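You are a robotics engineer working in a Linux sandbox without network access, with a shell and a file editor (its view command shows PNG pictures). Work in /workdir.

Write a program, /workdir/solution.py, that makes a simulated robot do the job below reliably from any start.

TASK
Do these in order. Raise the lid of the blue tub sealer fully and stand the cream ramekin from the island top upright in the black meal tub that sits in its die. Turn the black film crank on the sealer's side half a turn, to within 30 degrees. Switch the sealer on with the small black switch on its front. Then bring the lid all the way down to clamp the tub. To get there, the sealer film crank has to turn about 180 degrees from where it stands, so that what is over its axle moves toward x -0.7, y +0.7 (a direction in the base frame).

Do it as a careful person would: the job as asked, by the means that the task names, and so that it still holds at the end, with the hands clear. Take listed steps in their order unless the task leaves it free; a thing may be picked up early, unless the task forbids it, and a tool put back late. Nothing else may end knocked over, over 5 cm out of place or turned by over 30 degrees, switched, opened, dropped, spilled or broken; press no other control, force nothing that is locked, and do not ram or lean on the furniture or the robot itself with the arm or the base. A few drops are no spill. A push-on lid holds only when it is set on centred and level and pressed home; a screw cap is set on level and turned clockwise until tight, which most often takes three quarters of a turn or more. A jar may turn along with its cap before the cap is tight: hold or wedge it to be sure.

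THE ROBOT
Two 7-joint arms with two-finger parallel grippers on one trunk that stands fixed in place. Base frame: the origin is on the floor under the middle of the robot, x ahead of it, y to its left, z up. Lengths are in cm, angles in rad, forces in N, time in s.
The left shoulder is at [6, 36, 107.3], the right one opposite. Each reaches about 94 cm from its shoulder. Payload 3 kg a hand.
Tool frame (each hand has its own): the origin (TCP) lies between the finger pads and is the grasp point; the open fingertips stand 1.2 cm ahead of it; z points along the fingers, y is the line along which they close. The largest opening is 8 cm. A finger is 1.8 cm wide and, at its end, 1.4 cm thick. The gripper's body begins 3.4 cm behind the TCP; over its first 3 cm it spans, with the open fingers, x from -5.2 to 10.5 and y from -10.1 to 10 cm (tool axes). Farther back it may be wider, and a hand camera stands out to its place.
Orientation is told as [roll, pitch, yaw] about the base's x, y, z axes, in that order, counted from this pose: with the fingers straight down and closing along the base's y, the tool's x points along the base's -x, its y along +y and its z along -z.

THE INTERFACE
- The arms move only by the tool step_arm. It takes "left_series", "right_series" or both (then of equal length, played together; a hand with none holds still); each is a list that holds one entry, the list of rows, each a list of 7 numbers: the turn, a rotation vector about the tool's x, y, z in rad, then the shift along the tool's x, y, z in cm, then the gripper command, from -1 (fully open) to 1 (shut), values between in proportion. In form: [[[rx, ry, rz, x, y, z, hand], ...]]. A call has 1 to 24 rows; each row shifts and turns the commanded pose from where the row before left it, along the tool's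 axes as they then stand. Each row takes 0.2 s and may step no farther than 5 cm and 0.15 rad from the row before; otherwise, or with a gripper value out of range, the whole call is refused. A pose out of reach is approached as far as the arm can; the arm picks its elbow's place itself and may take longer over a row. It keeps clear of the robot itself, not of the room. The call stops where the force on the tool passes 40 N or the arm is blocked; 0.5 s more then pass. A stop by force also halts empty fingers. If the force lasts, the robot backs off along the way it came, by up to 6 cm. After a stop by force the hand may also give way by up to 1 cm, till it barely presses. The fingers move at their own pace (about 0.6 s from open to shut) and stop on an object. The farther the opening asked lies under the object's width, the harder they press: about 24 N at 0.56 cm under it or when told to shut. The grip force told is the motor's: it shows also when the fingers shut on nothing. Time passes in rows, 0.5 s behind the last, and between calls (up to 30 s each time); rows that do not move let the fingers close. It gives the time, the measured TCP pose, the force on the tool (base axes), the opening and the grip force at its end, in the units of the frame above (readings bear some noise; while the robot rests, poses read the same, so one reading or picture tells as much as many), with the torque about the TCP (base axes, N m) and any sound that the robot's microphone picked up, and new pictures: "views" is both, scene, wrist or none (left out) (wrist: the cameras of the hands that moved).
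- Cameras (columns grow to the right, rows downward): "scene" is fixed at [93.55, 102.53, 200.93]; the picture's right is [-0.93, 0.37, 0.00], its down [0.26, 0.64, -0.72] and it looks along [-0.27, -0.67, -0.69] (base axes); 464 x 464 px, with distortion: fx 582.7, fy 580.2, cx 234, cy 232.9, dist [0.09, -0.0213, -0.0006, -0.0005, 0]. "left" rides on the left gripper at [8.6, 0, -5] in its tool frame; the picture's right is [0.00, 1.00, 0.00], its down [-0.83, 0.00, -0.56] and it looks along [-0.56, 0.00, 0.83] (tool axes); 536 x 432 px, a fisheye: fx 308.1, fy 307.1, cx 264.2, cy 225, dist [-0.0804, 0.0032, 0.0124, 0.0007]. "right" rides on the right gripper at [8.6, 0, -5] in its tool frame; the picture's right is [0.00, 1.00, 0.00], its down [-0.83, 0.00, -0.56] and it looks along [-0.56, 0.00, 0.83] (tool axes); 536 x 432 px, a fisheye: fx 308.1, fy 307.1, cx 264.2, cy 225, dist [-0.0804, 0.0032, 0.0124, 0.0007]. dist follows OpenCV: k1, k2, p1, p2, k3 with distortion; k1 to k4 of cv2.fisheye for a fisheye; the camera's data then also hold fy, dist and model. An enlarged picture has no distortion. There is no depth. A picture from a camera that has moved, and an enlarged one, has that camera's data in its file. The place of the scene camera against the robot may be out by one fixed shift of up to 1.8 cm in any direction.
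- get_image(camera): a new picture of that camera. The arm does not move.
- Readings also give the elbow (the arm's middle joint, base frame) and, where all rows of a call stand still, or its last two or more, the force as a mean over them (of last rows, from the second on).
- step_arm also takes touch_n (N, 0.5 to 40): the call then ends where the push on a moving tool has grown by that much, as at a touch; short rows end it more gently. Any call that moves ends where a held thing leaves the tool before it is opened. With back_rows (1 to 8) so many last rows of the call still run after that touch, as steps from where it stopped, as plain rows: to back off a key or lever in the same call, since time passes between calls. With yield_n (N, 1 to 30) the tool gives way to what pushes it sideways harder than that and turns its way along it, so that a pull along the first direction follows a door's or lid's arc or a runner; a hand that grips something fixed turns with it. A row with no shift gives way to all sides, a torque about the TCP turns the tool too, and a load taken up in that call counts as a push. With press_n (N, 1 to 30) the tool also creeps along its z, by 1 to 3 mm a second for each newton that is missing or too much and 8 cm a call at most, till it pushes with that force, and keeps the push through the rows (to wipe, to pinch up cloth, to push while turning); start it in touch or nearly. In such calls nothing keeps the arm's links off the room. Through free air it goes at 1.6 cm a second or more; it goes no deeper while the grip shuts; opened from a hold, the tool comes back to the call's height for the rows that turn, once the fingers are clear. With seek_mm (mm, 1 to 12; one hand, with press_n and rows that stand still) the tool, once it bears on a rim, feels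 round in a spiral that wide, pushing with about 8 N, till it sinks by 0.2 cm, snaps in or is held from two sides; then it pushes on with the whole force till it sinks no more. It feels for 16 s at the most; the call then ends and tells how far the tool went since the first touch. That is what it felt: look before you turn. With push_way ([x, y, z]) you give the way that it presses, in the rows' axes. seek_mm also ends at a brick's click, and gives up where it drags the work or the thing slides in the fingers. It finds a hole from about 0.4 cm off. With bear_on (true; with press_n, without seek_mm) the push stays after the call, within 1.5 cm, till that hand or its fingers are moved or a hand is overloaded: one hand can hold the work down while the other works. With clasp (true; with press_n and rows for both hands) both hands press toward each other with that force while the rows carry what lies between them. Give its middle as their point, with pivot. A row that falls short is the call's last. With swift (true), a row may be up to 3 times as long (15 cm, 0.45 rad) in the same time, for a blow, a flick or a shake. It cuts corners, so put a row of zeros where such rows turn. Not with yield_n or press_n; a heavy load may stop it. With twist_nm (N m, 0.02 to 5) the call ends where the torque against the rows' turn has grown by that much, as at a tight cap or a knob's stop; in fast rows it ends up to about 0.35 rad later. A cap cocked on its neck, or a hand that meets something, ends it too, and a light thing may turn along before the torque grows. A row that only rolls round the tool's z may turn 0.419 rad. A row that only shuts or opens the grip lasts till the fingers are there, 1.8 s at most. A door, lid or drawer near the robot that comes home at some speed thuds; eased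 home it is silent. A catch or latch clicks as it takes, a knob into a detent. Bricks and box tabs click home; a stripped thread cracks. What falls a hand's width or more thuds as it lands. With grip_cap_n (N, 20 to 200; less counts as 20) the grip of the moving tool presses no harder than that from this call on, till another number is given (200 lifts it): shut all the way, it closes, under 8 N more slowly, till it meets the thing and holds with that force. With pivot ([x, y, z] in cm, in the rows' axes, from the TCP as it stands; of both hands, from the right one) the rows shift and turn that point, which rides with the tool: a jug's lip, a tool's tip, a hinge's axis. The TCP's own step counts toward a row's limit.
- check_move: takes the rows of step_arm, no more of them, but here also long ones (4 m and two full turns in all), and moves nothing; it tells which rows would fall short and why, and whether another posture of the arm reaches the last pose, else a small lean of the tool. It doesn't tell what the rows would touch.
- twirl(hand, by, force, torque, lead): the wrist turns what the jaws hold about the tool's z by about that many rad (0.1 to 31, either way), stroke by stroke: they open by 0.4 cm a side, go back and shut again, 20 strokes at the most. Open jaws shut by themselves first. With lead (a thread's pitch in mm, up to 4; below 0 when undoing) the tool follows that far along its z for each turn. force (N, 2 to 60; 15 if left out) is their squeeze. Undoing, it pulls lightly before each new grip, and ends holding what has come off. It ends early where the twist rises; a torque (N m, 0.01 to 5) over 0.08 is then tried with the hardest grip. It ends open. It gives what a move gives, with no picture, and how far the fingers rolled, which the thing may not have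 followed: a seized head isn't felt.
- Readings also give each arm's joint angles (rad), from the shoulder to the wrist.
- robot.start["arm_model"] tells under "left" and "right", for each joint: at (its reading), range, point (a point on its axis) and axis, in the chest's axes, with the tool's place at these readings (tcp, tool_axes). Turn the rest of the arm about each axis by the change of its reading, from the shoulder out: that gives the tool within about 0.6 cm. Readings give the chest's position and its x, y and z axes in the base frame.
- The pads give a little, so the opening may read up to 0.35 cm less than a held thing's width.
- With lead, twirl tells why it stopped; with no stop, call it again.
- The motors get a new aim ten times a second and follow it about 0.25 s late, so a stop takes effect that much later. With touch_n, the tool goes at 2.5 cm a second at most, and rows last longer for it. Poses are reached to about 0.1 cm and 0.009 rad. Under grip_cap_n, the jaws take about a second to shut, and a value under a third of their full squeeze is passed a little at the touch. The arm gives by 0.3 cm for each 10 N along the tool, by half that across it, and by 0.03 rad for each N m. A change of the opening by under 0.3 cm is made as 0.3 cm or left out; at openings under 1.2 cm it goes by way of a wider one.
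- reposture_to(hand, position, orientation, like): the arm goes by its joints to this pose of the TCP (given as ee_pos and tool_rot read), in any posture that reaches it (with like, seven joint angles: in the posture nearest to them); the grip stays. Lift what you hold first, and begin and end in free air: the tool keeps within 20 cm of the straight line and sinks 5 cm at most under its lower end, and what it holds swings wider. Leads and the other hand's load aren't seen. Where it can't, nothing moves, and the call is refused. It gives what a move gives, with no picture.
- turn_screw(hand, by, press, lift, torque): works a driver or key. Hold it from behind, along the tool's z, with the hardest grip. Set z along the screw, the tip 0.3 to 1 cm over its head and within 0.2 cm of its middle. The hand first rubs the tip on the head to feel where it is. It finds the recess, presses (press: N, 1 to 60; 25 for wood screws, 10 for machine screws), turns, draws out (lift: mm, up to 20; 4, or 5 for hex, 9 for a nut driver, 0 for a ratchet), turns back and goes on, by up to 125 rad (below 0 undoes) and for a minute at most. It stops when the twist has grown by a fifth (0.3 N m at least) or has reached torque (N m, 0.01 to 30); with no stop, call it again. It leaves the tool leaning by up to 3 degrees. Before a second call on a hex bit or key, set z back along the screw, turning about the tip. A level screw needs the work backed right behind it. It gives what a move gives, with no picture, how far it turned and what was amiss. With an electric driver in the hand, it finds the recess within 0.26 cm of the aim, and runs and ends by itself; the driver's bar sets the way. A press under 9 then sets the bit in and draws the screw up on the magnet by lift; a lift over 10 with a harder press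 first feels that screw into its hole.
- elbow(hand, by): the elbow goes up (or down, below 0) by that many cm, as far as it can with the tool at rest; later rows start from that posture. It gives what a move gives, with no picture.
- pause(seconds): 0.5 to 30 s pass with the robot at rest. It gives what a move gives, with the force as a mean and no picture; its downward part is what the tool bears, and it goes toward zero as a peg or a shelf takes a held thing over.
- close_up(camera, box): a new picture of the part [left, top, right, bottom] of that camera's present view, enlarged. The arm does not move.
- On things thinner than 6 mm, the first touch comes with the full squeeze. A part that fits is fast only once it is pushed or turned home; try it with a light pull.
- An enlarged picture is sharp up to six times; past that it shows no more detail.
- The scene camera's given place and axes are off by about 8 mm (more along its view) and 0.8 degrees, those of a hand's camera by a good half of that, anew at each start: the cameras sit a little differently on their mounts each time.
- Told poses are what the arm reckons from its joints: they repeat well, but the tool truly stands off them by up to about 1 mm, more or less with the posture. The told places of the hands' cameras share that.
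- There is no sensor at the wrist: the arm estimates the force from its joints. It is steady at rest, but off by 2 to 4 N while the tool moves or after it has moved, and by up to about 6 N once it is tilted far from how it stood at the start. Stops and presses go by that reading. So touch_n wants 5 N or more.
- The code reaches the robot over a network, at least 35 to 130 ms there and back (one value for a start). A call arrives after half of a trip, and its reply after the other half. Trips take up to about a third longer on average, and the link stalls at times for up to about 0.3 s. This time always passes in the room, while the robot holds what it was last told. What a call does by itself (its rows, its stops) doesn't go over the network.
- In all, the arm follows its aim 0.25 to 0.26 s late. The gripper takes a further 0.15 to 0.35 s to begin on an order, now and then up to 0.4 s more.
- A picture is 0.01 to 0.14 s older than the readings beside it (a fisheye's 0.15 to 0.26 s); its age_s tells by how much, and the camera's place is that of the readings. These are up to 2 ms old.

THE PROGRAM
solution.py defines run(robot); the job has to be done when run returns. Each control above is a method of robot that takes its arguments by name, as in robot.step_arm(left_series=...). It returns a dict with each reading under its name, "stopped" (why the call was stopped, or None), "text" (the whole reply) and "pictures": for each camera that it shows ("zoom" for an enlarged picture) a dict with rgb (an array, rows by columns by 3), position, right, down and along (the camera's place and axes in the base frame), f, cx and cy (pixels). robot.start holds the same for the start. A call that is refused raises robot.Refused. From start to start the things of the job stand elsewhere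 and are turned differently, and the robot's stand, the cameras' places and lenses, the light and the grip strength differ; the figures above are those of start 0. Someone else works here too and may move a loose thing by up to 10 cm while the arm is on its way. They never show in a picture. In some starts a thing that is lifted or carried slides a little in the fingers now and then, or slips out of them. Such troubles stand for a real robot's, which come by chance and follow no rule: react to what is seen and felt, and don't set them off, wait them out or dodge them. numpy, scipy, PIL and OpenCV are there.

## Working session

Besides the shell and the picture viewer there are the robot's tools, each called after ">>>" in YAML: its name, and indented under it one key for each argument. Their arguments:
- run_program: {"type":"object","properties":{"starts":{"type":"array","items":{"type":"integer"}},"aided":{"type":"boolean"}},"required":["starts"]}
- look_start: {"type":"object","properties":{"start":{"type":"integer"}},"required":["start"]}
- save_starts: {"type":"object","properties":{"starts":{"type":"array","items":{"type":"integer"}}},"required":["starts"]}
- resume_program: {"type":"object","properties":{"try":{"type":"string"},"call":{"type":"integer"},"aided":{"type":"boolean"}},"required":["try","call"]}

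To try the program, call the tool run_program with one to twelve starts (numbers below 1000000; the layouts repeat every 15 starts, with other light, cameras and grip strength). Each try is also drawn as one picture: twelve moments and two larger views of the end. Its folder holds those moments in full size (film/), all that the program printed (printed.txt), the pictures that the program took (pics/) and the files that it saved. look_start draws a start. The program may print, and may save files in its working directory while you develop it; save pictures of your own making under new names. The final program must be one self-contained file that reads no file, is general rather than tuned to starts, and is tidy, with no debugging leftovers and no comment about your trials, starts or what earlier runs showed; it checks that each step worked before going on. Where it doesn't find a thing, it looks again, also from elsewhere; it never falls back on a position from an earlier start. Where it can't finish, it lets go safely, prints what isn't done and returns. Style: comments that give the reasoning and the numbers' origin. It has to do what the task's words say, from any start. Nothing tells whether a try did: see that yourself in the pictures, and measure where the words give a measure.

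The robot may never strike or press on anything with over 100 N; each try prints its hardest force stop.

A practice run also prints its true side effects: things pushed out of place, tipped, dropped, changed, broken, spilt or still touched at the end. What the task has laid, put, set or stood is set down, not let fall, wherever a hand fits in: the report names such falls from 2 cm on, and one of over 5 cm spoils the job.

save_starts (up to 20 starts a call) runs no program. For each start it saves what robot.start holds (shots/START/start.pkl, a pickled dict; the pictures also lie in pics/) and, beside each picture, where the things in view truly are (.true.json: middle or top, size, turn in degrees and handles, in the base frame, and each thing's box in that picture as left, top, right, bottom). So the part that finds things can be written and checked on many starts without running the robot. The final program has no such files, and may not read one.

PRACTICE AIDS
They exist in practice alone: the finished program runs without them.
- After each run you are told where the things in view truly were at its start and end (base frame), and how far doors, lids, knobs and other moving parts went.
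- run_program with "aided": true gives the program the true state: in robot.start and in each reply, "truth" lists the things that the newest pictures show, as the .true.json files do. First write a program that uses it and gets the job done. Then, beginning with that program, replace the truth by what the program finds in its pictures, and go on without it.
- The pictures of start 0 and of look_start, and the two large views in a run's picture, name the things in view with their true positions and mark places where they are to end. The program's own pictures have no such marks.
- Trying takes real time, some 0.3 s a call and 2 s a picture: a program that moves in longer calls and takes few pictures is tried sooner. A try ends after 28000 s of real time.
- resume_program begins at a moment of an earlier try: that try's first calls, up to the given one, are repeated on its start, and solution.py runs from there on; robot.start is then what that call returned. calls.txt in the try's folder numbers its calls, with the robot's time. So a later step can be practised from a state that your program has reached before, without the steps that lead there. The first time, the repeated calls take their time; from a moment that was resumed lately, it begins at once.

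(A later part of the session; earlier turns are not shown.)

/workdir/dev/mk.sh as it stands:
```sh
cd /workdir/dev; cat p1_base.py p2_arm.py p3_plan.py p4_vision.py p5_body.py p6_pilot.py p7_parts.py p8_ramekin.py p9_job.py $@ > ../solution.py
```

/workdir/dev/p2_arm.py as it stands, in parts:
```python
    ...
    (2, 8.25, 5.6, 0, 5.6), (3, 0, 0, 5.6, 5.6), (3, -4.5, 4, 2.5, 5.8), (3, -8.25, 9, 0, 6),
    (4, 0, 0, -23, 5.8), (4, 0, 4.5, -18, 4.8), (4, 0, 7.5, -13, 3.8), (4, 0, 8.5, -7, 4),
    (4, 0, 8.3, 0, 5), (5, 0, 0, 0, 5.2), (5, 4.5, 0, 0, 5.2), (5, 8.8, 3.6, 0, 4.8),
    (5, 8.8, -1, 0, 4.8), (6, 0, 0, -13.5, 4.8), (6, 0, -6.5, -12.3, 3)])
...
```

```bash
cd /workdir && cat dev/p3_plan.py dev/p4_vision.py
```

```text
# --------------------------------------------------------------------------------------
# Planning.  The robot does not keep clear of the room, so every move is checked here.
# --------------------------------------------------------------------------------------

# Gaps that count as ample for fingers, hand and arm: the first two cover the errors of
# locating; the arm also needs room because its elbow's place is only predicted.
AMPLE_GAPS = np.array([0.5, 1.5, 4.0])
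LEAST_ROOM = 0.4            # the least share of those gaps that is accepted
TRAVEL_GAP = 4.0            # kept on the way from one job to the next
AMPLE_MARGIN, LEAST_MARGIN = 0.35, 0.1      # from the joints' ends
LONGEST_JOINT_STEP = 0.4    # between poses of a path; more means a singular posture is near

Plan = namedtuple("Plan", "score hand choice path joints")


def solid(frame, corners, swell=0.0):
    """A box as (the pose that takes base points to its middle and axes, its half sizes)."""
    low, high = np.array(corners, float)
    return np.linalg.inv(frame @ shift(*(low + high) / 2)), (high - low) / 2 + swell


def gap_to_solids(centres, radii, solids):
    """The least gap between balls (..., m) and boxes; below 0 where they overlap."""
    points = centres.reshape(-1, 3).T.astype(np.float32)
    nearest = np.full(points.shape[1], np.inf, np.float32)
    for inverse, half in solids:
        inverse = inverse.astype(np.float32)
        outside = np.abs(inverse[:3, :3] @ points + inverse[:3, 3:])
        outside -= half.astype(np.float32)[:, None]
        nearest = np.minimum(nearest, (np.maximum(outside, 0) ** 2).sum(0))
    return (np.sqrt(nearest).reshape(centres.shape[:-1]) - radii).min(-1)


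def gap_to_balls(centres, radii, others, other_radii):
    squares = (dot(centres, centres)[..., None] + dot(others, others)[..., None, :]
               - 2 * centres @ np.swapaxes(others, -1, -2))
    return (np.sqrt(np.maximum(squares, 0)) - radii[:, None] - other_radii).min((-1, -2))


def tool_gaps(poses, solids, opening, touched=()):
    """The gaps (..., 2) of fingers and hand; the fingers may come close to what is touched."""
    fingers = finger_balls(opening)
    untouched = [box for name, box in solids.items() if name not in touched]
    return np.stack([gap_to_solids(apply(poses, fingers[:, :3]), fingers[:, 3], untouched),
                     gap_to_solids(apply(poses, HAND_BALLS[:, :3]), HAND_BALLS[:, 3],
                                   solids.values())], -1)


def arm_gap(hand, joints, solids, other_arm):
    """The arm's gap to the room, to the other arm and to its own upper part."""
    frames = joint_frames(hand, joints)
    centres, radii = arm_centres(frames), ARM_BALLS[:, 4]
    corners = np.vstack([HAND_BALLS[::7], HAND_BALLS[-3:], finger_balls(FULL_OPENING)[::3]])
    centres = np.concatenate([centres, apply(frames[..., -1, :, :], corners[:, :3])], -2)
    radii = np.concatenate([radii, corners[:, 3] + 1.0])
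    moving, upper, wrist = slice(FIXED_BALLS, None), slice(UPPER_BALLS), slice(WRIST_BALLS, None)
    links = slice(FIXED_BALLS, len(ARM_BALLS))
    return np.minimum.reduce([
        gap_to_solids(centres[..., links, :], radii[links], solids.values()),
        gap_to_balls(centres[..., moving, :], radii[moving], other_arm[:, :3], other_arm[:, 3]),
        gap_to_balls(centres[..., wrist, :], radii[wrist], centres[..., upper, :], radii[upper])])


def plan_paths(hand, now, other_arm, paths, scenes, opening, touched, costs):
    """Rate the candidate paths (c, t, 4, 4) for one hand; gives the feasible ones, best first.

    scenes holds the solids for each of the t poses.  The arm travels to a path's first pose
    by its joints, so it may begin in any posture; from there it follows by step_arm.
    """
    longest = np.hypot(UPPER_ARM, ELBOW_OFFSET) + np.hypot(FOREARM, ELBOW_OFFSET) + WRIST_OFFSET
    wrists = place_of(paths) - WRIST_TO_TCP * paths[..., :3, Z]
    choice = np.flatnonzero((length(wrists - SHOULDER[hand]).max(1) < longest) & (costs < np.inf))
    room = np.full(len(paths), np.inf)
    for t, solids in enumerate(scenes):
        gaps = tool_gaps(paths[choice, t], solids, opening, touched)
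        room[choice] = np.minimum(room[choice], (gaps / AMPLE_GAPS[:2]).min(-1))
        choice = choice[room[choice] > LEAST_ROOM]

    joints = postures(hand, paths[choice, :1], np.linspace(JOINT_LOW[6], JOINT_HIGH[6], 24)[1:-1])
    usable = joint_margin(joints) > LEAST_MARGIN
    choice, joints = choice[np.nonzero(usable)[0]], joints[usable][:, None]
    for t in range(1, len(scenes)):
        ahead = track(hand, joints[:, -1], paths[choice, t])
        usable = ((joint_margin(ahead) > LEAST_MARGIN)
                  & (np.abs(ahead - joints[:, -1]).max(-1) < LONGEST_JOINT_STEP))
        choice, joints = choice[usable], np.concatenate([joints, ahead[:, None]], 1)[usable]

    # Room and joint margin count up to what is ample.  Among equals, the path wins that is
    # nearest to the present posture and takes the least joint motion.
    strides = np.abs(np.diff(joints, axis=1, prepend=joints[:, :1])).max(-1)
    cramp = np.maximum(1 - joint_margin(joints).min(1) / AMPLE_MARGIN, 0)
    score = (1 - 2 * cramp**2 - costs[choice] - 0.06 * length(joints[:, 0] - now)
             - 0.05 * strides.sum(1) - strides.max(1))
    room = np.minimum(room[choice], 1)
    plans = []
    order = np.argsort(-(score + 2 * room))
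    for batch in np.array_split(order, len(order) // 300 + 1):
        for t, solids in enumerate(scenes):
            gap = arm_gap(hand, joints[batch, t], solids, other_arm)
            room[batch] = np.minimum(room[batch], gap / AMPLE_GAPS[2])
            batch = batch[room[batch] > LEAST_ROOM]
        plans += [Plan(score[i] + 2 * room[i], hand, choice[i], paths[choice[i]], joints[i])
                  for i in batch]
        if sum(room[batch] == 1) > 20:      # the later batches cannot beat these
            break
    return sorted(plans, key=lambda plan: -plan.score)


def plan_route(hand, start, goal, solids, other_arm, opening):
    """Postures to pass on a clear way by the joints, the goal included; None if there is none.

    Where the straight way is blocked, two trees of postures grow from its ends until they
    meet; the way through them is then pulled tight.
    """
    def gaps(joints):
        tool = tool_gaps(joint_frames(hand, joints)[:, -1], solids, opening).min(-1)
        return np.minimum(tool, arm_gap(hand, joints, solids, other_arm))

    def between(first, last, stride):
        return np.linspace(first, last, int(length(last - first) / stride) + 2)

    def clear(way):
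        # Near an end, the gap that the end itself has must do; it has to grow from there.
        needed = (end_gaps - 0.3 + 4 * length(way[:, None] - ends)).min(1)
        return gaps(way) > np.minimum(needed, TRAVEL_GAP)

    def grow(tree, target):
        """Add a branch that goes toward the target while that is clear; tells if it got there."""
        branch = min(tree, key=lambda branch: length(branch[-1] - target))
        way = between(branch[-1], target, 0.04)
        free = np.argmin(np.append(clear(way), False))
        tree.append(branch + [target if free == len(way) else way[int(0.7 * free)]])
        return free == len(way)

    def tighten(route):
        marks = np.vstack([between(*leg, 0.2)[:-1] for leg in zip(route, route[1:])] + route[-1:])
        route = [marks[0]]
        while len(marks) > 1:
            farthest = next((i for i in range(len(marks) - 1, 1, -1)
                             if clear(between(marks[0], marks[i], 0.04)).all()), 1)
            marks = marks[farthest:]
            route.append(marks[0])
        return route

    ends = np.array([start, goal])
    end_gaps = gaps(ends)
    trees = [[start]], [[goal]]
    random = np.random.default_rng(0)
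    for turn in range(1500):
        mine, other = trees[turn % 2], trees[1 - turn % 2]
        if grow(other, mine[-1][-1]):
            route = trees[0][-1] + trees[1][-1][-2::-1]
            return tighten(tighten(route[::-1])[::-1])[1:]
        # Targets lie about the straight way, drawn toward the folded posture, which is roomy.
        target = start + np.clip(random.uniform(-0.5, 1.5), 0, 1) * (goal - start)
        target += random.uniform(0, 0.6) * (PARKED - target) * [0, 1, 0, 1, 0, 1, 0]
        target += random.uniform(0.05, 0.3 + turn / 1000) * random.normal(size=7)
        grow(other, np.clip(target, JOINT_LOW + LEAST_MARGIN, JOINT_HIGH - LEAST_MARGIN))
    return None


# --------------------------------------------------------------------------------------
# Seeing.  Pictures are resampled onto the plane where a thing is looked for, so that all
# cameras are treated alike and sizes are known in cm.
# --------------------------------------------------------------------------------------

# The cameras' places as told: the spread of their errors in cm and in rad, for each axis.
CAMERA_SPREAD = {"scene": (1.0, 0.012), "left": (0.4, 0.007), "right": (0.4, 0.007)}
CAMERAS = tuple(CAMERA_SPREAD)
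HAND_CAMERA = shift(8.6, 0, -5) @ spin(Y, -34) @ spin(Z, 90)        # tool frame


class View:
    """A picture with its camera's model.

    The correction makes up for the error of the camera's mount, the gains for its colour cast.
    """

    def __init__(self, camera, picture, correction, gains):
        self.camera = camera
        self.rgb = (picture["rgb"] * gains).astype(np.float32)
        self.size = np.array(self.rgb.shape[1::-1])
        self.told = make_pose(picture["position"],
                              np.c_[picture["right"], picture["down"], picture["along"]])
        self.pose = self.told @ correction
        self.focal = np.array([picture["f"], picture.get("fy", picture["f"])])
        self.centre = np.array([picture["cx"], picture["cy"]])
        self.fisheye = picture.get("model") == "fisheye"
        k = picture.get("dist", np.zeros(5))
        # The tangential terms of the scene camera shift a point by under half a pixel.
        self.bend = [*k[3::-1], 1] if self.fisheye else [k[4], k[1], k[0], 1]

    def project(self, points):
        """The pixels of points in the base frame; NaN for those far outside of the view."""
        local = (points - place_of(self.pose)) @ self.pose[:3, :3]
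        sideways = length(local[..., :2]) + 1e-9
        angle = np.arctan2(sideways, local[..., Z])
        angle = np.where(angle < 1.35, angle, np.nan)
        radius = angle if self.fisheye else np.tan(angle)
        radius = radius * np.maximum(np.polyval(self.bend, radius**2), 0.8)
        return self.centre + self.focal * local[..., :2] * (radius / sideways)[..., None]

    def rays(self, pixels):
        """The directions of pixels, camera frame."""
        flat = (pixels - self.centre) / self.focal
        bent = radius = length(flat) + 1e-9
        for _ in range(8):
            radius = bent / np.polyval(self.bend, radius**2)
        angle = radius if self.fisheye else np.arctan(radius)
        return np.concatenate([flat * (np.sin(angle) / bent)[..., None], np.cos(angle)[..., None]], -1)

    def colours(self, points):
        """The colours (rows, columns, 3) at points (rows, columns, 3); NaN outside of the view."""
        pixels = np.nan_to_num(self.project(points), nan=-9).astype(np.float32)
        return cv2.remap(self.rgb, np.clip(pixels, -9, 9999), None, cv2.INTER_LINEAR,
                         borderValue=(np.nan,) * 3)

    def flatten(self, plane, half_x, half_y, cell):
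        """The picture on a frame's x-y plane, and the place (x, y) in it of every cell."""
        x, y = np.meshgrid(np.arange(-half_x, half_x, cell), np.arange(-half_y, half_y, cell))
        return self.colours(apply(plane, np.stack([x, y, 0 * x], -1))), np.stack([x, y], -1)


def grey_gains(picture):
    """Gains that make the bulk of a picture of the room (floor tiles and steel) neutral."""
    bulk = np.median(picture["rgb"].reshape(-1, 3), axis=0) + 5.0
    return bulk.mean() / bulk


def yellowness(rgb):
    """0.15 to 0.3 for the label, near 0 for steel and floor."""
    return (np.minimum(rgb[..., 0], rgb[..., 1]) - rgb[..., 2]) / (rgb.sum(-1) + 30)


def blueness(rgb):
    """+1 for the sealer's paint, whose blue outweighs its red by 0.1 to 0.2, and -1 for grey."""
    return np.clip(((rgb[..., 2] - rgb[..., 0]) / (rgb.sum(-1) + 30) - 0.07) / 0.04, -1, 1)


def painted_parts(lid, crank):
    """What a camera sees of the sealer, as (frame, box, +1 if it is blue and -1 if not)."""
    fixed, lid, crank = np.eye(4), lid_frame(lid), crank_frame(crank)
    return [(fixed, FIXED_SOLIDS["housing"], 1), (fixed, FIXED_SOLIDS["die"], -1),
            (fixed, ((-13, -16.3, 6), (-12, -8.2, 13)), 1),                 # the two cheeks
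            (fixed, ((12, -16.3, 6), (13, -8.2, 13)), 1),
            (fixed, ((-12, -15.5, 7.2), (12, -11.9, 10.8)), -1),            # the film
            (lid, ((-12, 0.4, -1.4), (12, 21.7, 1.1)), 1),
            (lid, ((-11, 1.5, -2.5), (11, 21, -1.4)), -1),                  # the hot plate
            (lid, ((-6.3, 25.3, -0.6), (6.3, 27, 1.0)), -1),                # the handle's bar
            (crank, ((-14.2, -0.7, -1.6), (-13.2, 0.7, 3.8)), -1),          # the crank's arm
            (crank, ((-19.3, -0.8, 2.6), (-14.2, 0.8, 4.2)), -1)]           # and its grip


def paint_match(view, guesses):
    """How well the blue in a picture fits each guess (sealer frame, lid angle, crank angle).

    Rays are cast at the sealer's boxes; the score is the share of the picture that is blue
    where the guess says so, less the share that is not.
    """
    pixels = np.stack(np.meshgrid(*(np.arange(2, size, 4) for size in view.size)), -1).reshape(-1, 2)
    seen = blueness(cv2.blur(view.rgb, (3, 3))[pixels[:, 1], pixels[:, 0]])
    rays = view.rays(pixels)
    scores = []
    for sealer, lid, crank in guesses:
        nearest, blue = np.full(len(rays), np.inf), np.zeros(len(rays), bool)
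        for frame, box, paint in painted_parts(lid, crank):
            camera = np.linalg.inv(sealer @ frame) @ view.pose
            ways = camera[:3, :3] @ rays.T + 1e-12
            sides = (np.array(box) - place_of(camera))[..., None] / ways
            enter, leave = sides.min(0).max(0), sides.max(0).min(0)
            hit = (enter < leave) & (enter > 0) & (enter < nearest)
            nearest[hit], blue[hit] = enter[hit], paint > 0
        scores.append(np.mean(seen * blue))
    return np.array(scores)


def label_frame(sealer):
    return sealer @ lid_frame(LID_REST) @ shift(*LABEL_MIDDLE)


def find_label(view, plane, reach, cell):
    """The frame of the yellow label within reach of a plane's origin, or None.

    The label's size and the blue around it tell it from other yellow things.  The frame may
    be turned by half a turn; of the two, it is the one nearer to the plane's own x.
    """
    rgb, places = view.flatten(plane, reach, reach, cell)
    yellow = (yellowness(rgb) > 0.09).astype(np.uint8)
    for outline in cv2.findContours(yellow, cv2.RETR_EXTERNAL, cv2.CHAIN_APPROX_SIMPLE)[0]:
        middle, sides, angle = cv2.minAreaRect(outline)
        if np.any(np.abs(np.sort(sides)[::-1] * cell - 2 * LABEL_HALF) > (1.8, 1.2)):
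            continue
        angle = (angle + 90 * (sides[0] < sides[1]) + 90) % 180 - 90
        label = plane @ shift(*(places[0, 0] + cell * np.array(middle)), 0) @ spin(Z, angle)
        around, spots = view.flatten(label, 8, 5, 0.5)
        if np.mean(blueness(around)[np.any(np.abs(spots) > LABEL_HALF + 1, -1)] > 0) > 0.6:
            return label
    return None


def find_sealer(views):
    """The sealer's frame to about 2 cm from pictures of the whole place, or None."""
    level = shift(50, 0, ISLAND_TOP + place_of(label_frame(np.eye(4)))[Z])
    labels = [find_label(view, level, 110, 0.25) for view in views]
    ahead = shift(0, -place_of(label_frame(np.eye(4)))[Y], ISLAND_TOP - level[Z, 3])
    guesses = [(label @ spin(Z, turn) @ ahead, LID_REST, 0)
               for label in labels if label is not None for turn in (0, 180)]
    if not guesses:
        return None
    return guesses[np.argmax(sum(paint_match(view, guesses) for view in views))][0]


def label_edges(view, sealer):
    """Rays (4, n, 3) to points on the label's edges at -x, +x, -y and +y, or None."""
    label = find_label(view, label_frame(sealer), 11, 0.05)
    if label is None:
        return None
    across = np.linspace(-0.4, 0.4, 81)
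    rays = []
    for axis, side in ((X, -1), (X, 1), (Y, -1), (Y, 1)):
        points = np.zeros((12, len(across), 3))
        points[..., axis] = side * (LABEL_HALF[axis] + across)
        points[..., 1 - axis] = np.linspace(-0.85, 0.85, 12)[:, None] * LABEL_HALF[1 - axis]
        rgb = view.colours(apply(label, points))
        drop = -gaussian_filter(rgb[..., 0] - rgb[..., 2], (0, 3), order=(0, 1), mode="nearest")
        if not np.all(drop.max(1) > 0):
            return None
        weight = np.maximum(drop - drop.max(1, keepdims=True) / 2, 0)
        edge = (weight[..., None] * points).sum(1) / weight.sum(1)[:, None]
        rays.append(view.rays(view.project(apply(label, edge))))
    return np.array(rays)


def small_pose(values):
    return make_pose(values[:3], Rotation.from_rotvec(values[3:]).as_matrix())


def fit_sealer(sealer, sightings):
    """The sealer's frame and the cameras' corrections that fit all (view, edge rays) best.

    A mount's error turns with the hand while the label stays, so views from several sides
    tell the two apart.  Also gives the misfit of each view, in cm.
    """
    cameras = sorted({view.camera for view, _ in sightings})
    # The sealer stands level; its height is held only loosely to that of the island.
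    spreads = np.concatenate([[5, 5, 1, 0.2]] + [np.repeat(CAMERA_SPREAD[c], 3) for c in cameras])
    wanted = np.outer(LABEL_HALF, (-1, 1)).reshape(4, 1)

    def unpack(values):
        values = values * spreads
        corrections = dict(zip(cameras, map(small_pose, values[4:].reshape(-1, 6))))
        return sealer @ small_pose(np.insert(values[:4], 3, (0, 0))), corrections

    def misfits(values):
        frame, corrections = unpack(values)
        for view, rays in sightings:
            camera = np.linalg.inv(label_frame(frame)) @ view.told @ corrections[view.camera]
            ways = rays @ camera[:3, :3].T
            points = place_of(camera) - ways * (camera[Z, 3] / ways[..., Z:])
            yield np.vstack([points[:2, :, X], points[2:, :, Y]]) - wanted

    def residuals(values):
        # The arm's error of up to 1 mm is common to the 12 points of an edge.
        return np.concatenate([values] + [misfit.ravel() / 0.12 for misfit in misfits(values)])

    values = least_squares(residuals, np.zeros(len(spreads))).x
    return *unpack(values), [np.sqrt(np.mean(misfit**2)) for misfit in misfits(values)]


def find_rims(view, plane, half_x, half_y, cell):
    """Where the ramekin's rim may lie on a plane: (score, middle in the base frame), best first.

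    The score is the share of the rim's circle along which edges run with it, less the share
    along which they run across.  It ignores whether the rim is lighter or darker than its
    ground, because on the shiny steel it may be either.
    """
    rgb, places = view.flatten(plane, half_x + RAMEKIN_RADIUS, half_y + RAMEKIN_RADIUS, cell)
    shade = np.log(rgb.mean(-1) + 20)
    slope = np.nan_to_num(gaussian_filter(shade, 0.8, order=(0, 1))
                          + 1j * gaussian_filter(shade, 0.8, order=(1, 0)))
    # Doubling the angle drops the edge's sign; changes under 2 % for each cell are grain.
    edges = slope**2 / (np.abs(slope) ** 2 + 0.02**2)
    reach = int(RAMEKIN_RADIUS / cell) + 3
    y, x = np.mgrid[-reach:reach + 1, -reach:reach + 1] * cell
    ring = np.exp(-0.5 * ((np.hypot(x, y) - RAMEKIN_RADIUS + RAMEKIN_WALL / 2) / 0.15) ** 2)
    ring = ring / ring.sum() * np.exp(2j * np.arctan2(y, x))
    score = sum(cv2.filter2D(part(edges).astype(np.float32), -1, part(ring).copy(),
                             borderType=cv2.BORDER_CONSTANT) for part in (np.real, np.imag))
    peaks = ((score == maximum_filter(score, int(3 / cell))) & (score > 0.15)
             & np.all(np.abs(places) <= (half_x, half_y), -1))
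    middles = apply(plane, np.c_[places[peaks], np.zeros(peaks.sum())])
    return sorted(zip(score[peaks], middles), key=lambda peak: -peak[0])
```

```bash
cd /workdir && cat dev/p5_body.py dev/p6_pilot.py
```

```text
# --------------------------------------------------------------------------------------
# The robot's controls, in terms of poses.
# --------------------------------------------------------------------------------------

FINGERS_DOWN = spin(Y, 180)     # the pose that the told orientations count from
ROWS_PER_CALL = 24


def roll_pitch_yaw(pose):
    """A tool pose's orientation as it is told; this order stays exact at a pitch of 90 degrees."""
    axes = pose @ FINGERS_DOWN
    yaw = np.arctan2(axes[Y, X], axes[X, X])
    axes = spin(Z, -np.degrees(yaw)) @ axes
    return [np.arctan2(-axes[Y, Z], axes[Y, Y]), np.arctan2(-axes[Z, X], axes[X, X]), yaw]


def turn_between(first, last):
    """The rotation vector that turns one pose into another, in the axes of the first."""
    return Rotation.from_matrix(first[:3, :3].T @ last[..., :3, :3]).as_rotvec()


class Body:
    def __init__(self, robot):
        self.robot = robot
        self.readings = dict(robot.start)
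        self.clicks = 0                                         # heard so far
        # What was last asked for.  Rows count from that pose; under load the tool lags it.
        self.opening = dict.fromkeys(HANDS, FULL_OPENING)
        self.aim = {hand: self.tool(hand) for hand in HANDS}

    def call(self, control, **arguments):
        reply = getattr(self.robot, control)(**arguments)
        self.readings.update(reply)
        self.clicks += sum("heard" in line and "click" in line for line in reply["text"].splitlines())
        return reply

    def tool(self, hand):
        axes = Rotation.from_euler("xyz", self.readings[hand + "_tool_rot"]).as_matrix()
        return make_pose(self.readings[hand + "_ee_pos"], axes) @ FINGERS_DOWN

    def joints(self, hand):
        return np.array(self.readings[hand + "_joint angles"])

    def force(self, hand):
        return np.array(self.readings[hand + "_ft_force"])

    def width(self, hand):
        return self.readings[hand + "_grip_width"]

    def row(self, hand, turn=(0, 0, 0), offset=(0, 0, 0)):
        return [float(value) for value in (*turn, *offset, 1 - 2 * self.opening[hand] / FULL_OPENING)]

    def rows(self, hand, poses, pace, turn_pace):
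        """Rows through the poses, each at most pace cm and turn_pace rad long."""
        rows = []
        for here, goal in zip([self.aim[hand], *poses], poses):
            turn, offset = turn_between(here, goal), place_of(goal) - place_of(here)
            count = int(max(length(offset) / pace, length(turn) / turn_pace)) + 1
            axes = here[:3, :3]
            for _ in range(count):
                rows.append(self.row(hand, turn / count, axes.T @ offset / count))
                axes = axes @ Rotation.from_rotvec(turn / count).as_matrix()
        return rows

    def step(self, hand, rows, **options):
        """Play the rows; gives why they were stopped, or None."""
        for first in range(0, len(rows), ROWS_PER_CALL):
            series = {hand + "_series": [rows[first:first + ROWS_PER_CALL]]}
            stopped = self.call("step_arm", views="none", **series, **options)["stopped"]
            if stopped:
                self.aim[hand] = self.tool(hand)
                return stopped
        return None

    def follow(self, hand, poses, pace=2.5, **options):
        """Move through the poses; gives why the move was stopped, or None."""
        # A row may be 5 cm and 0.15 rad long; shorter ones keep a grip calm.
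        rows = self.rows(hand, poses, pace, 0.1)
        self.aim[hand] = poses[-1]
        return self.step(hand, rows, **options)

    def can_follow(self, hand, poses):
        """Whether the robot itself finds the poses within reach from the present posture."""
        some = np.linspace(0, len(poses) - 1, min(len(poses), ROWS_PER_CALL)).astype(int)
        rows = self.rows(hand, poses[some], np.inf, np.inf)
        return "short" not in self.call("check_move", **{hand + "_series": [rows]})["text"]

    def grip(self, hand, *openings):
        """Drive the fingers through the openings, 0 for a firm grip; gives why they were stopped."""
        rows = []
        for opening in openings:
            if opening != self.opening[hand]:
                self.opening[hand] = opening
                rows.append(self.row(hand))
        return self.step(hand, rows)

    def travel(self, hand, route):
        """Go by the joints through the postures; tells whether the last one was reached."""
        for goal in route:
            start = self.joints(hand)
            # Short legs hold the arm to the straight way in joint space that was checked.
            legs = int(np.abs(goal - start).max() / 0.8) + 1
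            for joints in np.linspace(start, goal, legs + 1)[1:]:
                pose = joint_frames(hand, joints)[-1]
                try:
                    reply = self.call("reposture_to", hand=hand, position=place_of(pose).tolist(),
                                      orientation=roll_pitch_yaw(pose), like=joints.tolist())
                except self.robot.Refused:
                    return False
                self.aim[hand] = self.tool(hand)
                if reply["stopped"] or np.abs(self.joints(hand) - joints).max() > 0.25:
                    return False
        return True

    def picture(self, camera):
        return self.call("get_image", camera=camera)["pictures"][camera]


# --------------------------------------------------------------------------------------
# The pilot keeps what is known of the room, takes the arms safely through it and looks.
# --------------------------------------------------------------------------------------


class Pilot:
    def __init__(self, body):
        self.body = body
        self.sealer = None          # its frame in the base frame
        self.doubt = 3.0            # how far that frame may be off
        self.angles = {"lid": LID_REST, "crank": 0.0, "switch": 0.0}
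        self.loaded = False         # whether the ramekin has left the island
        self.first_pictures = body.readings["pictures"]
        self.gains = {camera: grey_gains(picture) for camera, picture in self.first_pictures.items()}
        self.corrections = dict.fromkeys(CAMERAS, np.eye(4))

    def solids(self, **angles):
        """The room as it is now, or as it will be with the parts at the given angles."""
        solids = {name: solid(np.eye(4), box) for name, box in ROBOT_SOLIDS.items()}
        if self.sealer is None:
            return {**solids, "unknown": solid(np.eye(4), UNKNOWN_ROOM)}
        angles = {**self.angles, **angles}
        groups = [(np.eye(4), FIXED_SOLIDS), (np.eye(4), {} if self.loaded else RAMEKIN_SOLIDS),
                  (lid_frame(angles["lid"]), LID_SOLIDS), (crank_frame(angles["crank"]), CRANK_SOLIDS)]
        return {**solids, **{name: solid(self.sealer @ frame, box, self.doubt)
                             for frame, boxes in groups for name, box in boxes.items()}}

    def parking(self, hand):
        """The folded posture, turned so that the hand keeps away from sealer and other arm."""
        options = np.tile(PARKED, (7, 1))
        options[:, 0] = np.linspace(-0.9, 0.9, 7)
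        places = place_of(joint_frames(hand, options)[:, -1])
        away = 2 * length(places - place_of(self.sealer)) + length(places - SHOULDER[OTHER[hand]])
        return options[np.argmax(away)]

    def travel(self, hand, goal):
        """Go to a posture on a clear way; tells whether it was reached."""
        for _ in range(3):
            other = whole_arm_balls(OTHER[hand], self.body.joints(OTHER[hand]))
            route = plan_route(hand, self.body.joints(hand), goal, self.solids(), other,
                               self.body.opening[hand])
            if route is None:
                return False
            if self.body.travel(hand, route):
                return True
        return False

    def park(self, hand):
        goal = self.parking(hand)
        return np.abs(self.body.joints(hand) - goal).max() < 0.15 or self.travel(hand, goal)

    def plan(self, paths, scenes, opening, touched, costs, hands=HANDS):
        """The plans for either arm to follow one of the paths while the other is parked."""
        plans = []
        for hand in hands:
            other = whole_arm_balls(OTHER[hand], self.parking(OTHER[hand]))
            plans += plan_paths(hand, self.body.joints(hand), other, paths, scenes, opening,
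                                touched, costs)
        return sorted(plans, key=lambda plan: -plan.score)

    def begin(self, plans, opening):
        """Go to the start of the best plan that the robot itself agrees with; gives that plan."""
        for _ in range(5):
            if not plans:
                break
            plan = plans[0]
            if (self.park(OTHER[plan.hand]) and self.travel(plan.hand, plan.joints[0])
                    and self.body.can_follow(plan.hand, plan.path)):
                self.body.grip(plan.hand, opening)
                return plan
            plans = [other for other in plans if other.hand != plan.hand
                     or np.abs(other.joints - plan.joints).max() > 0.4]
        raise Failure("found no clear way for either arm")

    def view(self, camera, picture=None):
        return View(camera, picture or self.body.picture(camera), self.corrections[camera],
                    self.gains[camera])

    def look(self, target, distance, tilts, unlike=(), hands=HANDS):
        """A hand's view of a frame's origin, from a side that is tilted from the frame's z.

        It differs from the views in unlike as much as it can, in direction and in roll.
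        """
        side, tilt, roll = grid(range(0, 360, 45), tilts, range(0, 360, 30))
        # The fingers hide the picture's foot, so the target is put 14 degrees over its middle.
        cameras = (target @ spin(Z, side) @ spin(Y, tilt) @ shift(0, 0, distance) @ spin(Z, roll)
                   @ spin(X, 180 - 14))
        poses = cameras @ np.linalg.inv(HAND_CAMERA)
        costs = tilt / 200
        for view in unlike:
            turned = length(turn_between(view.told, cameras))
            moved = length(place_of(cameras) - place_of(view.told)) / distance
            costs = costs + np.exp(-turned**2 / 3) + np.exp(-moved**2 / 0.3)
        plans = self.plan(poses[:, None], [self.solids()], FULL_OPENING, (), costs, hands)
        return self.view(self.begin(plans, FULL_OPENING).hand)
```

```bash
cd /workdir && cat dev/p7_parts.py dev/p8_ramekin.py
```

```text
# --------------------------------------------------------------------------------------
# Working the lid, the crank and the switch.
# --------------------------------------------------------------------------------------

# A part that turns about a fixed axis.  grasps(angles) gives the ways to hold it: the tool's
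# poses (candidates, angles, 4, 4) in the sealer frame and what speaks against each candidate.
# width is what a good grip reads.
Hinged = namedtuple("Hinged", "name grasps opening width stride pace touched")
BACK_OFF = shift(0, 0, np.array([-7.0, -3.5]))


def lid_grasps(angles):
    """The bar is taken at any pitch about it, and with the fingers slanting across it."""
    along, pitch, slant, flip = grid([-2, 2], range(-75, 76, 15), range(-45, 46, 15), [0, 180])
    hold = (shift(*LID_BAR) @ shift(along, 0, 0) @ spin(X, 90 + pitch) @ spin(Y, slant)
            @ spin(Z, flip) @ shift(0, 0, 0.2))
    return lid_frame(angles) @ hold[:, None], 0.5 * (pitch / 60) ** 2 + 0.2 * (slant / 45) ** 2


def crank_grasps(angles):
    """The grip is taken from its end, with the fingers along it or slanting across it.

    The hand best rolls with the crank.  Where it has no room to, the round grip may turn
    between the pads by 45 degrees a stroke, which rolls it 0.7 cm along them at the most.
    """
    roll, slant, share = grid(range(0, 360, 15), range(-75, 76, 15), [1, 0.5, 0])
    turned = angles - angles[0]
    slip = (1 - share) * abs(turned[-1])
    places = apply(crank_frame(angles), [CRANK_GRIP])[:, 0]
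    poses = (shift(*places.T) @ spin(X, roll[:, None] - share[:, None] * turned)
             @ spin(Y, 90 + slant[:, None]))
    costs = 0.2 * np.sin(np.radians(roll + angles[0])) ** 2 + 0.2 * (slant / 60) ** 2 + slip / 100
    return poses, np.where(slip < 50, costs, np.inf)


def switch_grasps(angles):
    """The lever is pinched by its sides from above; it turns between the pads as it is lifted."""
    pitch, slant, flip = grid(range(40, 91, 4), range(-15, 16, 5), [0, 180])
    hold = spin(X, 90 + pitch) @ spin(Z, 90 + flip) @ spin(X, slant) @ shift(0, 0, -0.5)
    places = apply(switch_frame(angles), [SWITCH_TIP])[:, 0]
    return shift(*places.T) @ hold[:, None], 0.03 * abs(slant)


LID = Hinged("lid", lid_grasps, 3.6, 1.6, 7.0, 2.0, ("lid bar",))
CRANK = Hinged("crank", crank_grasps, 3.6, 1.8, 10.0, 0.7, ("crank grip",))
SWITCH = Hinged("switch", switch_grasps, 2.6, 1.2, 12.5, 0.25, ("switch", "flat things"))


def plan_stroke(pilot, part, first, last):
    """Plans that come in to a part, turn it from the first angle to the last and back off."""
    angles = steps(first, last, part.stride)
    arc, costs = part.grasps(angles)
    arc = pilot.sealer @ arc
    paths = np.concatenate([arc[:, :1] @ BACK_OFF, arc, arc[:, -1:] @ BACK_OFF[::-1]], 1)
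    scenes = [pilot.solids(**{part.name: angle}) for angle in np.pad(angles, 2, "edge")]
    return pilot.plan(paths, scenes, part.opening, part.touched, costs)


def next_pause(pilot, part, goal):
    """The angle at which the next stroke toward the goal ends; the parts stay put when let go.

    A turn is rated by its worst stroke, less 0.2 for each new grip.  It is split at its
    quarters only where one stroke leaves little room: scores near 2 mean room everywhere.
    """
    marks = np.linspace(pilot.angles[part.name], goal, 5)

    @cache
    def score(first, last):
        plans = plan_stroke(pilot, part, marks[first], marks[last])
        return plans[0].score if plans else -np.inf

    best, pause = -np.inf, None
    for pauses in (pauses for count in range(4) for pauses in combinations((2, 1, 3), count)):
        if best > 2.0 - 0.2 * len(pauses):
            break
        ends = sorted([*pauses, 4])
        worst = min(map(score, [0] + ends, ends)) - 0.2 * len(pauses)
        if worst > best:
            best, pause = worst, marks[ends[0]]
    if pause is None:
        raise Failure(f"neither arm reaches the {part.name}")
    return pause


class Stroke:
    """One grip on a hinged part."""

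    def __init__(self, pilot, part, last):
        self.pilot, self.body, self.part = pilot, pilot.body, part
        self.first = self.aim = pilot.angles[part.name]
        self.plan = pilot.begin(plan_stroke(pilot, part, self.first, last), part.opening)
        self.hand = self.plan.hand
        self.clicks = self.body.clicks
        self.sealer = pilot.sealer

    def arc(self, angles):
        return self.sealer @ self.part.grasps(np.r_[self.first, angles])[0][self.plan.choice, 1:]

    def holds(self):
        return abs(self.body.width(self.hand) - self.part.width) < 0.5

    def take(self):
        if self.body.follow(self.hand, self.plan.path[1:3], touch_n=10):
            raise Miss(f"the hand met something on its way to the {self.part.name}")
        # At full speed the finger that comes first would jolt the arm, so the last of the
        # way is closed in the smallest steps that the gripper makes.
        before = place_of(self.body.tool(self.hand))
        stopped = self.body.grip(self.hand, *(self.part.width + np.arange(1.2, -0.1, -0.4)), 0)
        if stopped or not self.holds():
            raise Miss(f"the fingers missed the {self.part.name}")
        # The part has drawn the hand onto its true place; the whole arc is off by as much.
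        self.sealer = shift(*place_of(self.body.tool(self.hand)) - before) @ self.sealer

    def turn_to(self, angle, pace, **options):
        """Follow the part's arc and note where the part is; gives why that stopped, or None."""
        angles = steps(self.aim, angle, self.part.stride)[1:]
        stopped = self.body.follow(self.hand, self.arc(angles), pace, **options)
        if not self.holds():
            raise Miss(f"the {self.part.name} slipped from the fingers")
        # The arm gives under load, so the part's angle is read from the measured pose.
        near = steps(min(self.first, angle) - 5, max(self.first, angle) + 5, self.part.stride / 30)
        apart = length(place_of(self.arc(near)) - place_of(self.body.tool(self.hand)))
        self.pilot.angles[self.part.name] = near[np.argmin(apart)]
        self.aim = near[np.argmin(apart)] if stopped else angle
        return stopped

    def push_till_click(self, last, stride):
        """Aim ever farther past where the part sticks, so that the force grows step by step."""
        for angle in steps(self.aim, last, stride)[1:]:
            if self.body.clicks > self.clicks or self.turn_to(angle, 0.25):
                break

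    def release(self):
        here = self.body.tool(self.hand)
        self.body.follow(self.hand, [here])         # takes the strain off the part
        self.body.grip(self.hand, self.part.opening)
        self.body.follow(self.hand, here @ BACK_OFF[::-1])


def turn_part(pilot, part, goal, finish=None):
    """Turn a part to the goal; finish, if given, goes on from there with the same grip."""
    for _ in range(10):
        last = next_pause(pilot, part, goal)
        stroke = Stroke(pilot, part, last)
        try:
            stroke.take()
            for angle in steps(stroke.first, last, 45)[1:]:
                if stroke.turn_to(angle, part.pace):
                    raise Miss(f"the {part.name} would not move on")
            if last == goal:
                return finish and finish(stroke)
        finally:
            stroke.release()
    raise Miss(f"the {part.name} does not follow the hand")


# --------------------------------------------------------------------------------------
# The ramekin.  It is wider than the jaws open, so it is pinched by its wall.
# --------------------------------------------------------------------------------------

PINCH_OPENING = 2.6             # leaves 1 cm on either side of the wall
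PINCH_WIDTHS = (0.12, 0.9)      # what a grip on the wall reads
CLEAR_RIM = 0.55                # a rim seen from close by scores 0.7 to 0.9
# Where the poses of a carry's path lie.
HOVER, ABOVE, PINCH, OVER_TUB, SET_DOWN = 0, 2, 3, 17, 20


def carry_paths(pilot, rim):
    """Paths that pinch the wall, lift the ramekin over the die, set it down and rise."""
    pick, place, lean, flip = grid(range(0, 360, 30), [45, 68, 90, 112, 135, 225, 248, 270, 292, 315],
                                   [-20, 0, 20], [0, 180])
    turn = wrap(place - pick)
    pick, turn, lean, flip = (a[np.abs(turn) < 140] for a in (pick, turn, lean, flip))
    hold = (shift(0, 3.75, 2.9) @ spin(X, -RAMEKIN_TAPER)
            @ spin(Y, 180 + lean) @ spin(Z, flip))
    start = apply(np.linalg.inv(pilot.sealer), [rim])[0] - (0, 0, RAMEKIN_HEIGHT)
    high = TUB_RIM + 3
    share = np.r_[np.zeros(7), np.linspace(0, 1, 11), np.ones(6)]
    height = np.r_[start[Z] + np.array([10, 7, 3.5, 0]), np.linspace(start[Z], high, 5)[1:-1],
                   np.full(11, high), TUB_FLOOR[Z] + np.array([4, 1.5, 0, 3, 6, 10])]
    way = start + share[:, None] * (TUB_FLOOR - start)
    paths = (pilot.sealer @ shift(way[:, X], way[:, Y], height)
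             @ spin(Z, pick[:, None] + turn[:, None] * share) @ hold[:, None])
    return paths, 0.2 * (lean / 20) ** 2 + 0.3 * np.cos(np.radians(pick + turn)) ** 2


def plan_carry(pilot, rim):
    paths, costs = carry_paths(pilot, rim)
    solids = pilot.solids()
    solids.pop("ramekin", None)
    return pilot.plan(paths, [solids] * paths.shape[1], PINCH_OPENING,
                      ("flat things", "die", "tub flange"), costs)


def rim_near(pilot, hand, rim, reach):
    """The middle of the rim as a hand's camera sees it near where it is expected, or None."""
    rims = find_rims(pilot.view(hand), shift(*rim), reach, reach, 0.1)
    note("rims", [(round(s, 2), np.round(m, 1)) for s, m in rims[:2]])
    return rims[0][1] if rims and rims[0][0] > CLEAR_RIM else None


def search_island(pilot, earlier):
    """The likeliest place of the rim, from a new view of the free part of the island."""
    plane = pilot.sealer @ shift(0, 38, RAMEKIN_HEIGHT)
    earlier.append(pilot.look(plane, 40, (0, 15, 30), earlier))
    rims = find_rims(earlier[-1], plane, 24, 26, 0.2)
    note("search", [(round(s, 2), np.round(m, 1)) for s, m in rims[:3]])
    if not rims:
        raise Miss("the ramekin was not found")
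    return rims[0][1]


def pick_up(pilot, rim):
    """Pinch the ramekin, which may be moved until the last moment; gives hand and path."""
    body = pilot.body
    for _ in range(4):
        plan = pilot.begin(plan_carry(pilot, rim), PINCH_OPENING)
        seen = rim_near(pilot, plan.hand, rim, 12)
        if seen is None:
            raise Miss("the ramekin is not where it was seen")
        moved, rim = length(seen - rim), seen
        if moved > 2:
            continue
        path = carry_paths(pilot, rim)[0][plan.choice]
        if not body.follow(plan.hand, path[:ABOVE + 1], touch_n=8):
            seen = rim_near(pilot, plan.hand, rim, 1.0)
            if not body.follow(plan.hand, [path[PINCH]], 0.5, touch_n=6):
                body.grip(plan.hand, 0)
                if PINCH_WIDTHS[0] < body.width(plan.hand) < PINCH_WIDTHS[1]:
                    return plan.hand, path
        body.grip(plan.hand, PINCH_OPENING)
        body.follow(plan.hand, path[ABOVE::-1])
        rim = rim_near(pilot, plan.hand, rim, 12)
        if rim is None:
            break
    raise Miss("the fingers missed the ramekin")


def carry(pilot, hand, path):
    body = pilot.body
    try:
        for a, b in ((PINCH + 1, PINCH + 2), (PINCH + 2, PINCH + 5), (8,10),(10,12),(12,14),(14,16),(16,18)):
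            stopped = body.follow(hand, path[a:b], 2.0)
            pilot.view(hand)
            if stopped or body.width(hand) < PINCH_WIDTHS[0]:
                raise Miss("the ramekin slipped from the fingers")
        if not body.follow(hand, path[OVER_TUB + 1:SET_DOWN], 0.5, touch_n=6):
            body.follow(hand, [shift(0, 0, -1.5) @ path[SET_DOWN]], 0.2, touch_n=6)
        pilot.view(hand)
    finally:
        body.grip(hand, PINCH_OPENING)
        here = body.tool(hand)
        body.follow(hand, [shift(0, 0, 10) @ here])
    tub = apply(pilot.sealer, [TUB_FLOOR])[0] + (0, 0, RAMEKIN_HEIGHT)
    if rim_near(pilot, hand, tub, 3) is None:
        raise Miss("the ramekin does not stand in the tub")
```

```bash
cd /workdir && cat dev/p9_job.py dev/dbg.py dev/t_ov2.py dev/mock.py dev/t_plan.py
```

```text
# --------------------------------------------------------------------------------------
# The job.
# --------------------------------------------------------------------------------------

def locate_sealer(pilot):
    views = [pilot.view(camera, picture) for camera, picture in pilot.first_pictures.items()]
    pilot.sealer = find_sealer(views)
    for turn in (0.0, -0.9, 0.9):
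        if pilot.sealer is None:
            for hand in HANDS:
                pilot.travel(hand, PARKED + turn * np.eye(7)[0])
            views = [pilot.view(camera) for camera in CAMERAS]
            pilot.sealer = find_sealer(views)
    if pilot.sealer is None:
        raise Failure("the sealer was not found")

    close, hands = [], HANDS
    for _ in range(7):
        close.append(pilot.look(label_frame(pilot.sealer), 26, (10, 25, 40), close, hands))
        hands = [close[-1].camera]
        pilot.sealer = find_sealer(views + close)
        sightings = [(view, label_edges(view, pilot.sealer)) for view in views + close]
        sightings = [(view, rays) for view, rays in sightings if rays is not None]
        while sum(view in close for view, _ in sightings) >= 3:
            sealer, corrections, misfits = fit_sealer(pilot.sealer, sightings)
            note("fit", np.round(misfits, 2))
            if max(misfits) < 0.15:
                pilot.sealer, pilot.doubt = sealer, 0.0
                pilot.corrections.update(corrections)
                return
            del sightings[np.argmax(misfits)]
    raise Failure("the views of the sealer do not agree")


def raise_lid(pilot):
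    def feel_for_stop(stroke):
        if not stroke.turn_to(LID_OPEN + 3, 0.2, touch_n=7):
            raise Miss("the lid's back stop was not felt")

    turn_part(pilot, LID, LID_OPEN - 2, feel_for_stop)
    survey(pilot, "lid")


def load_ramekin(pilot):
    views = []
    for _ in range(4):
        try:
            carry(pilot, *pick_up(pilot, search_island(pilot, views)))
            pilot.loaded = True
            return
        except Miss as miss:
            note("MISS", miss)
    raise Failure("no")


def wind_film(pilot):
    turn_part(pilot, CRANK, 180)
    survey(pilot, "crank")


def switch_on(pilot):
    def snap(stroke):
        stroke.push_till_click(SWITCH_THROW + 25, 5)

    turn_part(pilot, SWITCH, SWITCH_THROW, snap)
    survey(pilot, "switch")


def clamp_lid(pilot):
    def clamp(stroke):
        stroke.push_till_click(-3, 0.5)

    turn_part(pilot, LID, LID_REST, clamp)
    survey(pilot, "clamp")


def run(robot):
    pilot = Pilot(Body(robot))
    for step in (locate_sealer, raise_lid, load_ramekin, wind_film, switch_on, clamp_lid):
        try:
            step(pilot)
        except Failure as failure:
            print("FAILED", step.__name__, failure)
            return
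    for hand in HANDS:
        pilot.park(hand)


import pickle
_log=open('log.txt','w'); _P=[None]; _PL=[None]; _jf=open('joints.pkl','wb')
import re
def note(*a): print(re.sub(r'np.float\d+|array','',' '.join(map(str,a))),file=_log,flush=True)
def survey(pilot,tag):
    V=[pilot.view(c) for c in CAMERAS]
    if tag=='crank': V.append(pilot.look(pilot.sealer@shift(-15,-13.7,9)@spin(Y,-70),25,(0,15,30,45)))
    if tag in('switch','clamp','lid'): V.append(pilot.look(pilot.sealer@shift(-3,15,3.5)@spin(X,-50),24,(0,15,30)))
    for v in V: v.rgb=v.rgb.clip(0,255).astype(np.uint8)
    pickle.dump((pilot.sealer,dict(pilot.angles),{h:pilot.body.joints(h) for h in HANDS},[v.__dict__ for v in V]),open(tag+'.pkl','wb'))
_call=Body.call
def call(self,control,**k):
    _P.append(1)
    try: r=_call(self,control,**k)
    except self.robot.Refused as e: note(len(_P)-1,'REFUSED',control,e); raise
    if control in('step_arm','reposture_to'):
        h=k.get('hand') or ('left' if 'left_series' in k else 'right')
        ex=[l for l in r['text'].split('\n') if not l.startswith(('stops so','left_','right_','chest','t:','left joints','right joints'))]
        S=_P[0].sealer if _P[0].sealer is not None else np.eye(4)
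        p=_PL[0]; dj=''
        if p is not None and p.hand==h and control=='step_arm':
            T=self.tool(h); i=np.argmin(length(place_of(p.path)-place_of(T))+10*length(turn_between(T,p.path))); q=self.joints(h)
            g=arm_gap(h,q,_P[0].solids(),whole_arm_balls(OTHER[h],self.joints(OTHER[h])))
            dj=f'i{i} dq {np.abs(q-p.joints[i]).max():.2f} gap {g:.1f} m {joint_margin(q):.2f}'; pickle.dump((len(_P)-1,h,q,i,tuple(p),S),_jf); _jf.flush()
        if control=='step_arm' or ex: note(len(_P)-1,control[:4],h[0],'t',r['t'],'at',np.round(place_of(np.linalg.inv(S)@self.tool(h)),2),'F',np.round(S[:3,:3].T@self.force(h),1),'w',self.width(h),dj,[e[:110] for e in ex] or '')
    elif control=='check_move':
        if 'short' in r['text']: note(len(_P)-1,r['text'][:200])
    elif 'truth' in r:
        note(len(_P)-1,'pic',k['camera'],[(np.round(apply(np.linalg.inv(_P[0].sealer),[t['centre']])[0],1),t['tilt']) for t in r['truth'] if t['name']=='ramekin' and _P[0].sealer is not None])
    else: note(len(_P)-1,'pic',k['camera'])
    return r
Body.call=call
_init=Pilot.__init__
def init(self,b): _P[0]=self; _init(self,b)
Pilot.__init__=init
_begin=Pilot.begin
def begin(self,plans,opening):
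    _PL[0]=None; p=_begin(self,plans,opening); _PL[0]=p; note('BEGIN',p.hand,'score',round(p.score,2),'best',round(plans[0].score,2),'choice',p.choice,'len',len(p.path),{k:round(v,1) for k,v in self.angles.items()}); return p
Pilot.begin=begin
_locate=locate_sealer
def locate_sealer(pilot):
    _locate(pilot)
    for t in pilot.body.robot.start.get('truth',[]):
        if t['name']=='sealer lid':
            u=np.array(t['axis'],float); u/=np.linalg.norm(u); v=np.cross([0,0,1],u); o=np.array(t['pivot'])+9.2*v; o[2]-=13.5
            D=np.linalg.inv(make_pose(o,np.c_[u,v,[0,0,1]]))@pilot.sealer; note('sealer error',np.round(np.r_[D[:3,3],np.degrees(np.arctan2(D[1,0],D[0,0]))],2))
import sys,pickle,json,os; sys.path.insert(0,'/workdir'); os.chdir('/tmp')
from solution import *
from PIL import Image
ims=[]
for d,J in pickle.load(open('/workdir/runs/013_start1/arm.pkl','rb')):
    v=View.__new__(View); v.__dict__=d
    im=cv2.resize(v.rgb.clip(0,255).astype(np.uint8),None,fx=1.25,fy=1.25,interpolation=cv2.INTER_CUBIC)
    for h in HANDS:
        for b in whole_arm_balls(h,J[h])[:len(ARM_BALLS)]:
            u=v.project(b[None,:3])[0]*1.25; r=1.25*v.focal[0]*b[3]/((b[:3]-place_of(v.pose))@v.pose[:3,2])
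            if np.isfinite(u).all(): cv2.circle(im,(int(u[0]),int(u[1])),int(r),(255,0,0),1)
    ims.append(im[:420,100:])
Image.fromarray(np.vstack([np.hstack(ims[:4]),np.hstack(ims[4:])])).save('/workdir/pics/m.png')
import json,pickle,time,sys
def truth_of(s):
    T={}
    for c in ['scene','left','right']:
        for t in json.load(open(f'/workdir/shots/{s}/pics/000_{c}.true.json'))['things']: T.setdefault(t['name'],t)
    return T
def sealer_of(T):
    t=T['sealer lid']; u=np.array(t['axis'],float); u/=np.linalg.norm(u); v=np.cross([0,0,1],u)
    o=np.array(t['pivot'])+9.2*v; o[2]-=13.5
    return make_pose(o,np.c_[u,v,[0,0,1]])
class MockRobot:
    class Refused(Exception): pass
    def __init__(s,start):
        s.start=pickle.load(open(f'/workdir/shots/{start}/start.pkl','rb')); s.q={h:np.array(s.start[h+'_joint angles']) for h in HANDS}; s.legs=0
    def rep(s):
        r={'stopped':None,'text':''}
        for h in HANDS:
            P=joint_frames(h,s.q[h])[-1]@FINGERS_DOWN
            r.update({h+'_joint angles':s.q[h],h+'_ee_pos':P[:3,3],h+'_tool_rot':Rotation.from_matrix(P[:3,:3]).as_euler('xyz')})
        return r
    def reposture_to(s,hand,like,**k): s.q[hand]=np.array(like); s.legs+=1; return s.rep()
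    def step_arm(s,**k): return s.rep()
    def check_move(s,**k): return s.rep()
def show(name,job,p,n,t0,extra=''):
    print(f' | {name} {p.hand[0]} {p.score:.2f} m{joint_margin(p.joints).min():.2f} c{extra} l{job.body.robot.legs} {time.time()-t0:.0f}s',end=''); job.body.robot.legs=0
for s in sys.argv[1:]:
    T=truth_of(s); r=MockRobot(s); job=Job(Body(r)); job.sealer=sealer_of(T); foot=np.array(T['ramekin']['centre'])-[0,0,2]
    print('\nL',s,end='')
    def swing(part,b):
        t0=time.time()
        for e in job.split_turn(part,b):
            a=job.angles[part.name]; plans=job.plan_stroke(part,a,e); p=job.begin(plans,part.opening)
            show(f'{part.name} {a:.0f}-{e:.0f}',job,p,len(plans),t0,round(part.grasps(np.array([a,e]))[1][p.choice],2)); r.q[p.hand]=p.joints[-1]; job.body.call('step_arm'); job.angles[part.name]=e; t0=time.time()
    try:
        swing(LID,85)
        t0=time.time(); plans=job.plan_carry(foot); p=job.begin(plans,2.4); show('carry',job,p,len(plans),t0); r.q[p.hand]=p.joints[-1]; job.body.call('step_arm'); job.loaded=True
        swing(CRANK,180); swing(SWITCH,50); swing(LID,0)
    except Failure as e: print('   FAIL',e,end='')
print()
```

```bash
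cd /workdir && cat dev/e6.py && sed -i 's/(4, 0, 4.5, -18, 4.8), (4, 0, 7.5, -13, 3.8), (4, 0, 8.5, -7, 4),/(4, 0, -4.5, -18, 4.8), (4, 0, -7.5, -13, 3.8), (4, 0, -8.5, -7, 4),/; s/(4, 0, 8.3, 0, 5)/(4, 0, -8.3, 0, 5)/' dev/p2_arm.py && sh dev/mk.sh && python3 dev/t_ov2.py
```

```text
import pickle
def run(robot):
    body=Body(robot); pilot=Pilot(body); locate_sealer(pilot); out=[]
    Q=[[0.0,0.3,0,1.7,0,1.7,0],[0.3,0.3,0.0,1.6,1.5,1.5,0],[-0.2,0.5,1.3,1.5,-1.3,1.5,0],[0.5,0.2,-0.9,1.6,0.9,1.2,0]]
    for h in HANDS:
        pilot.park(OTHER[h])
        for q in Q:
            q=np.array(q,float)
            if pilot.travel(h,q):
                v=pilot.view('scene'); out.append((v.__dict__,{k:body.joints(k) for k in HANDS}))
            else: print('no',h,q)
    pickle.dump(out,open('arm.pkl','wb'))
```

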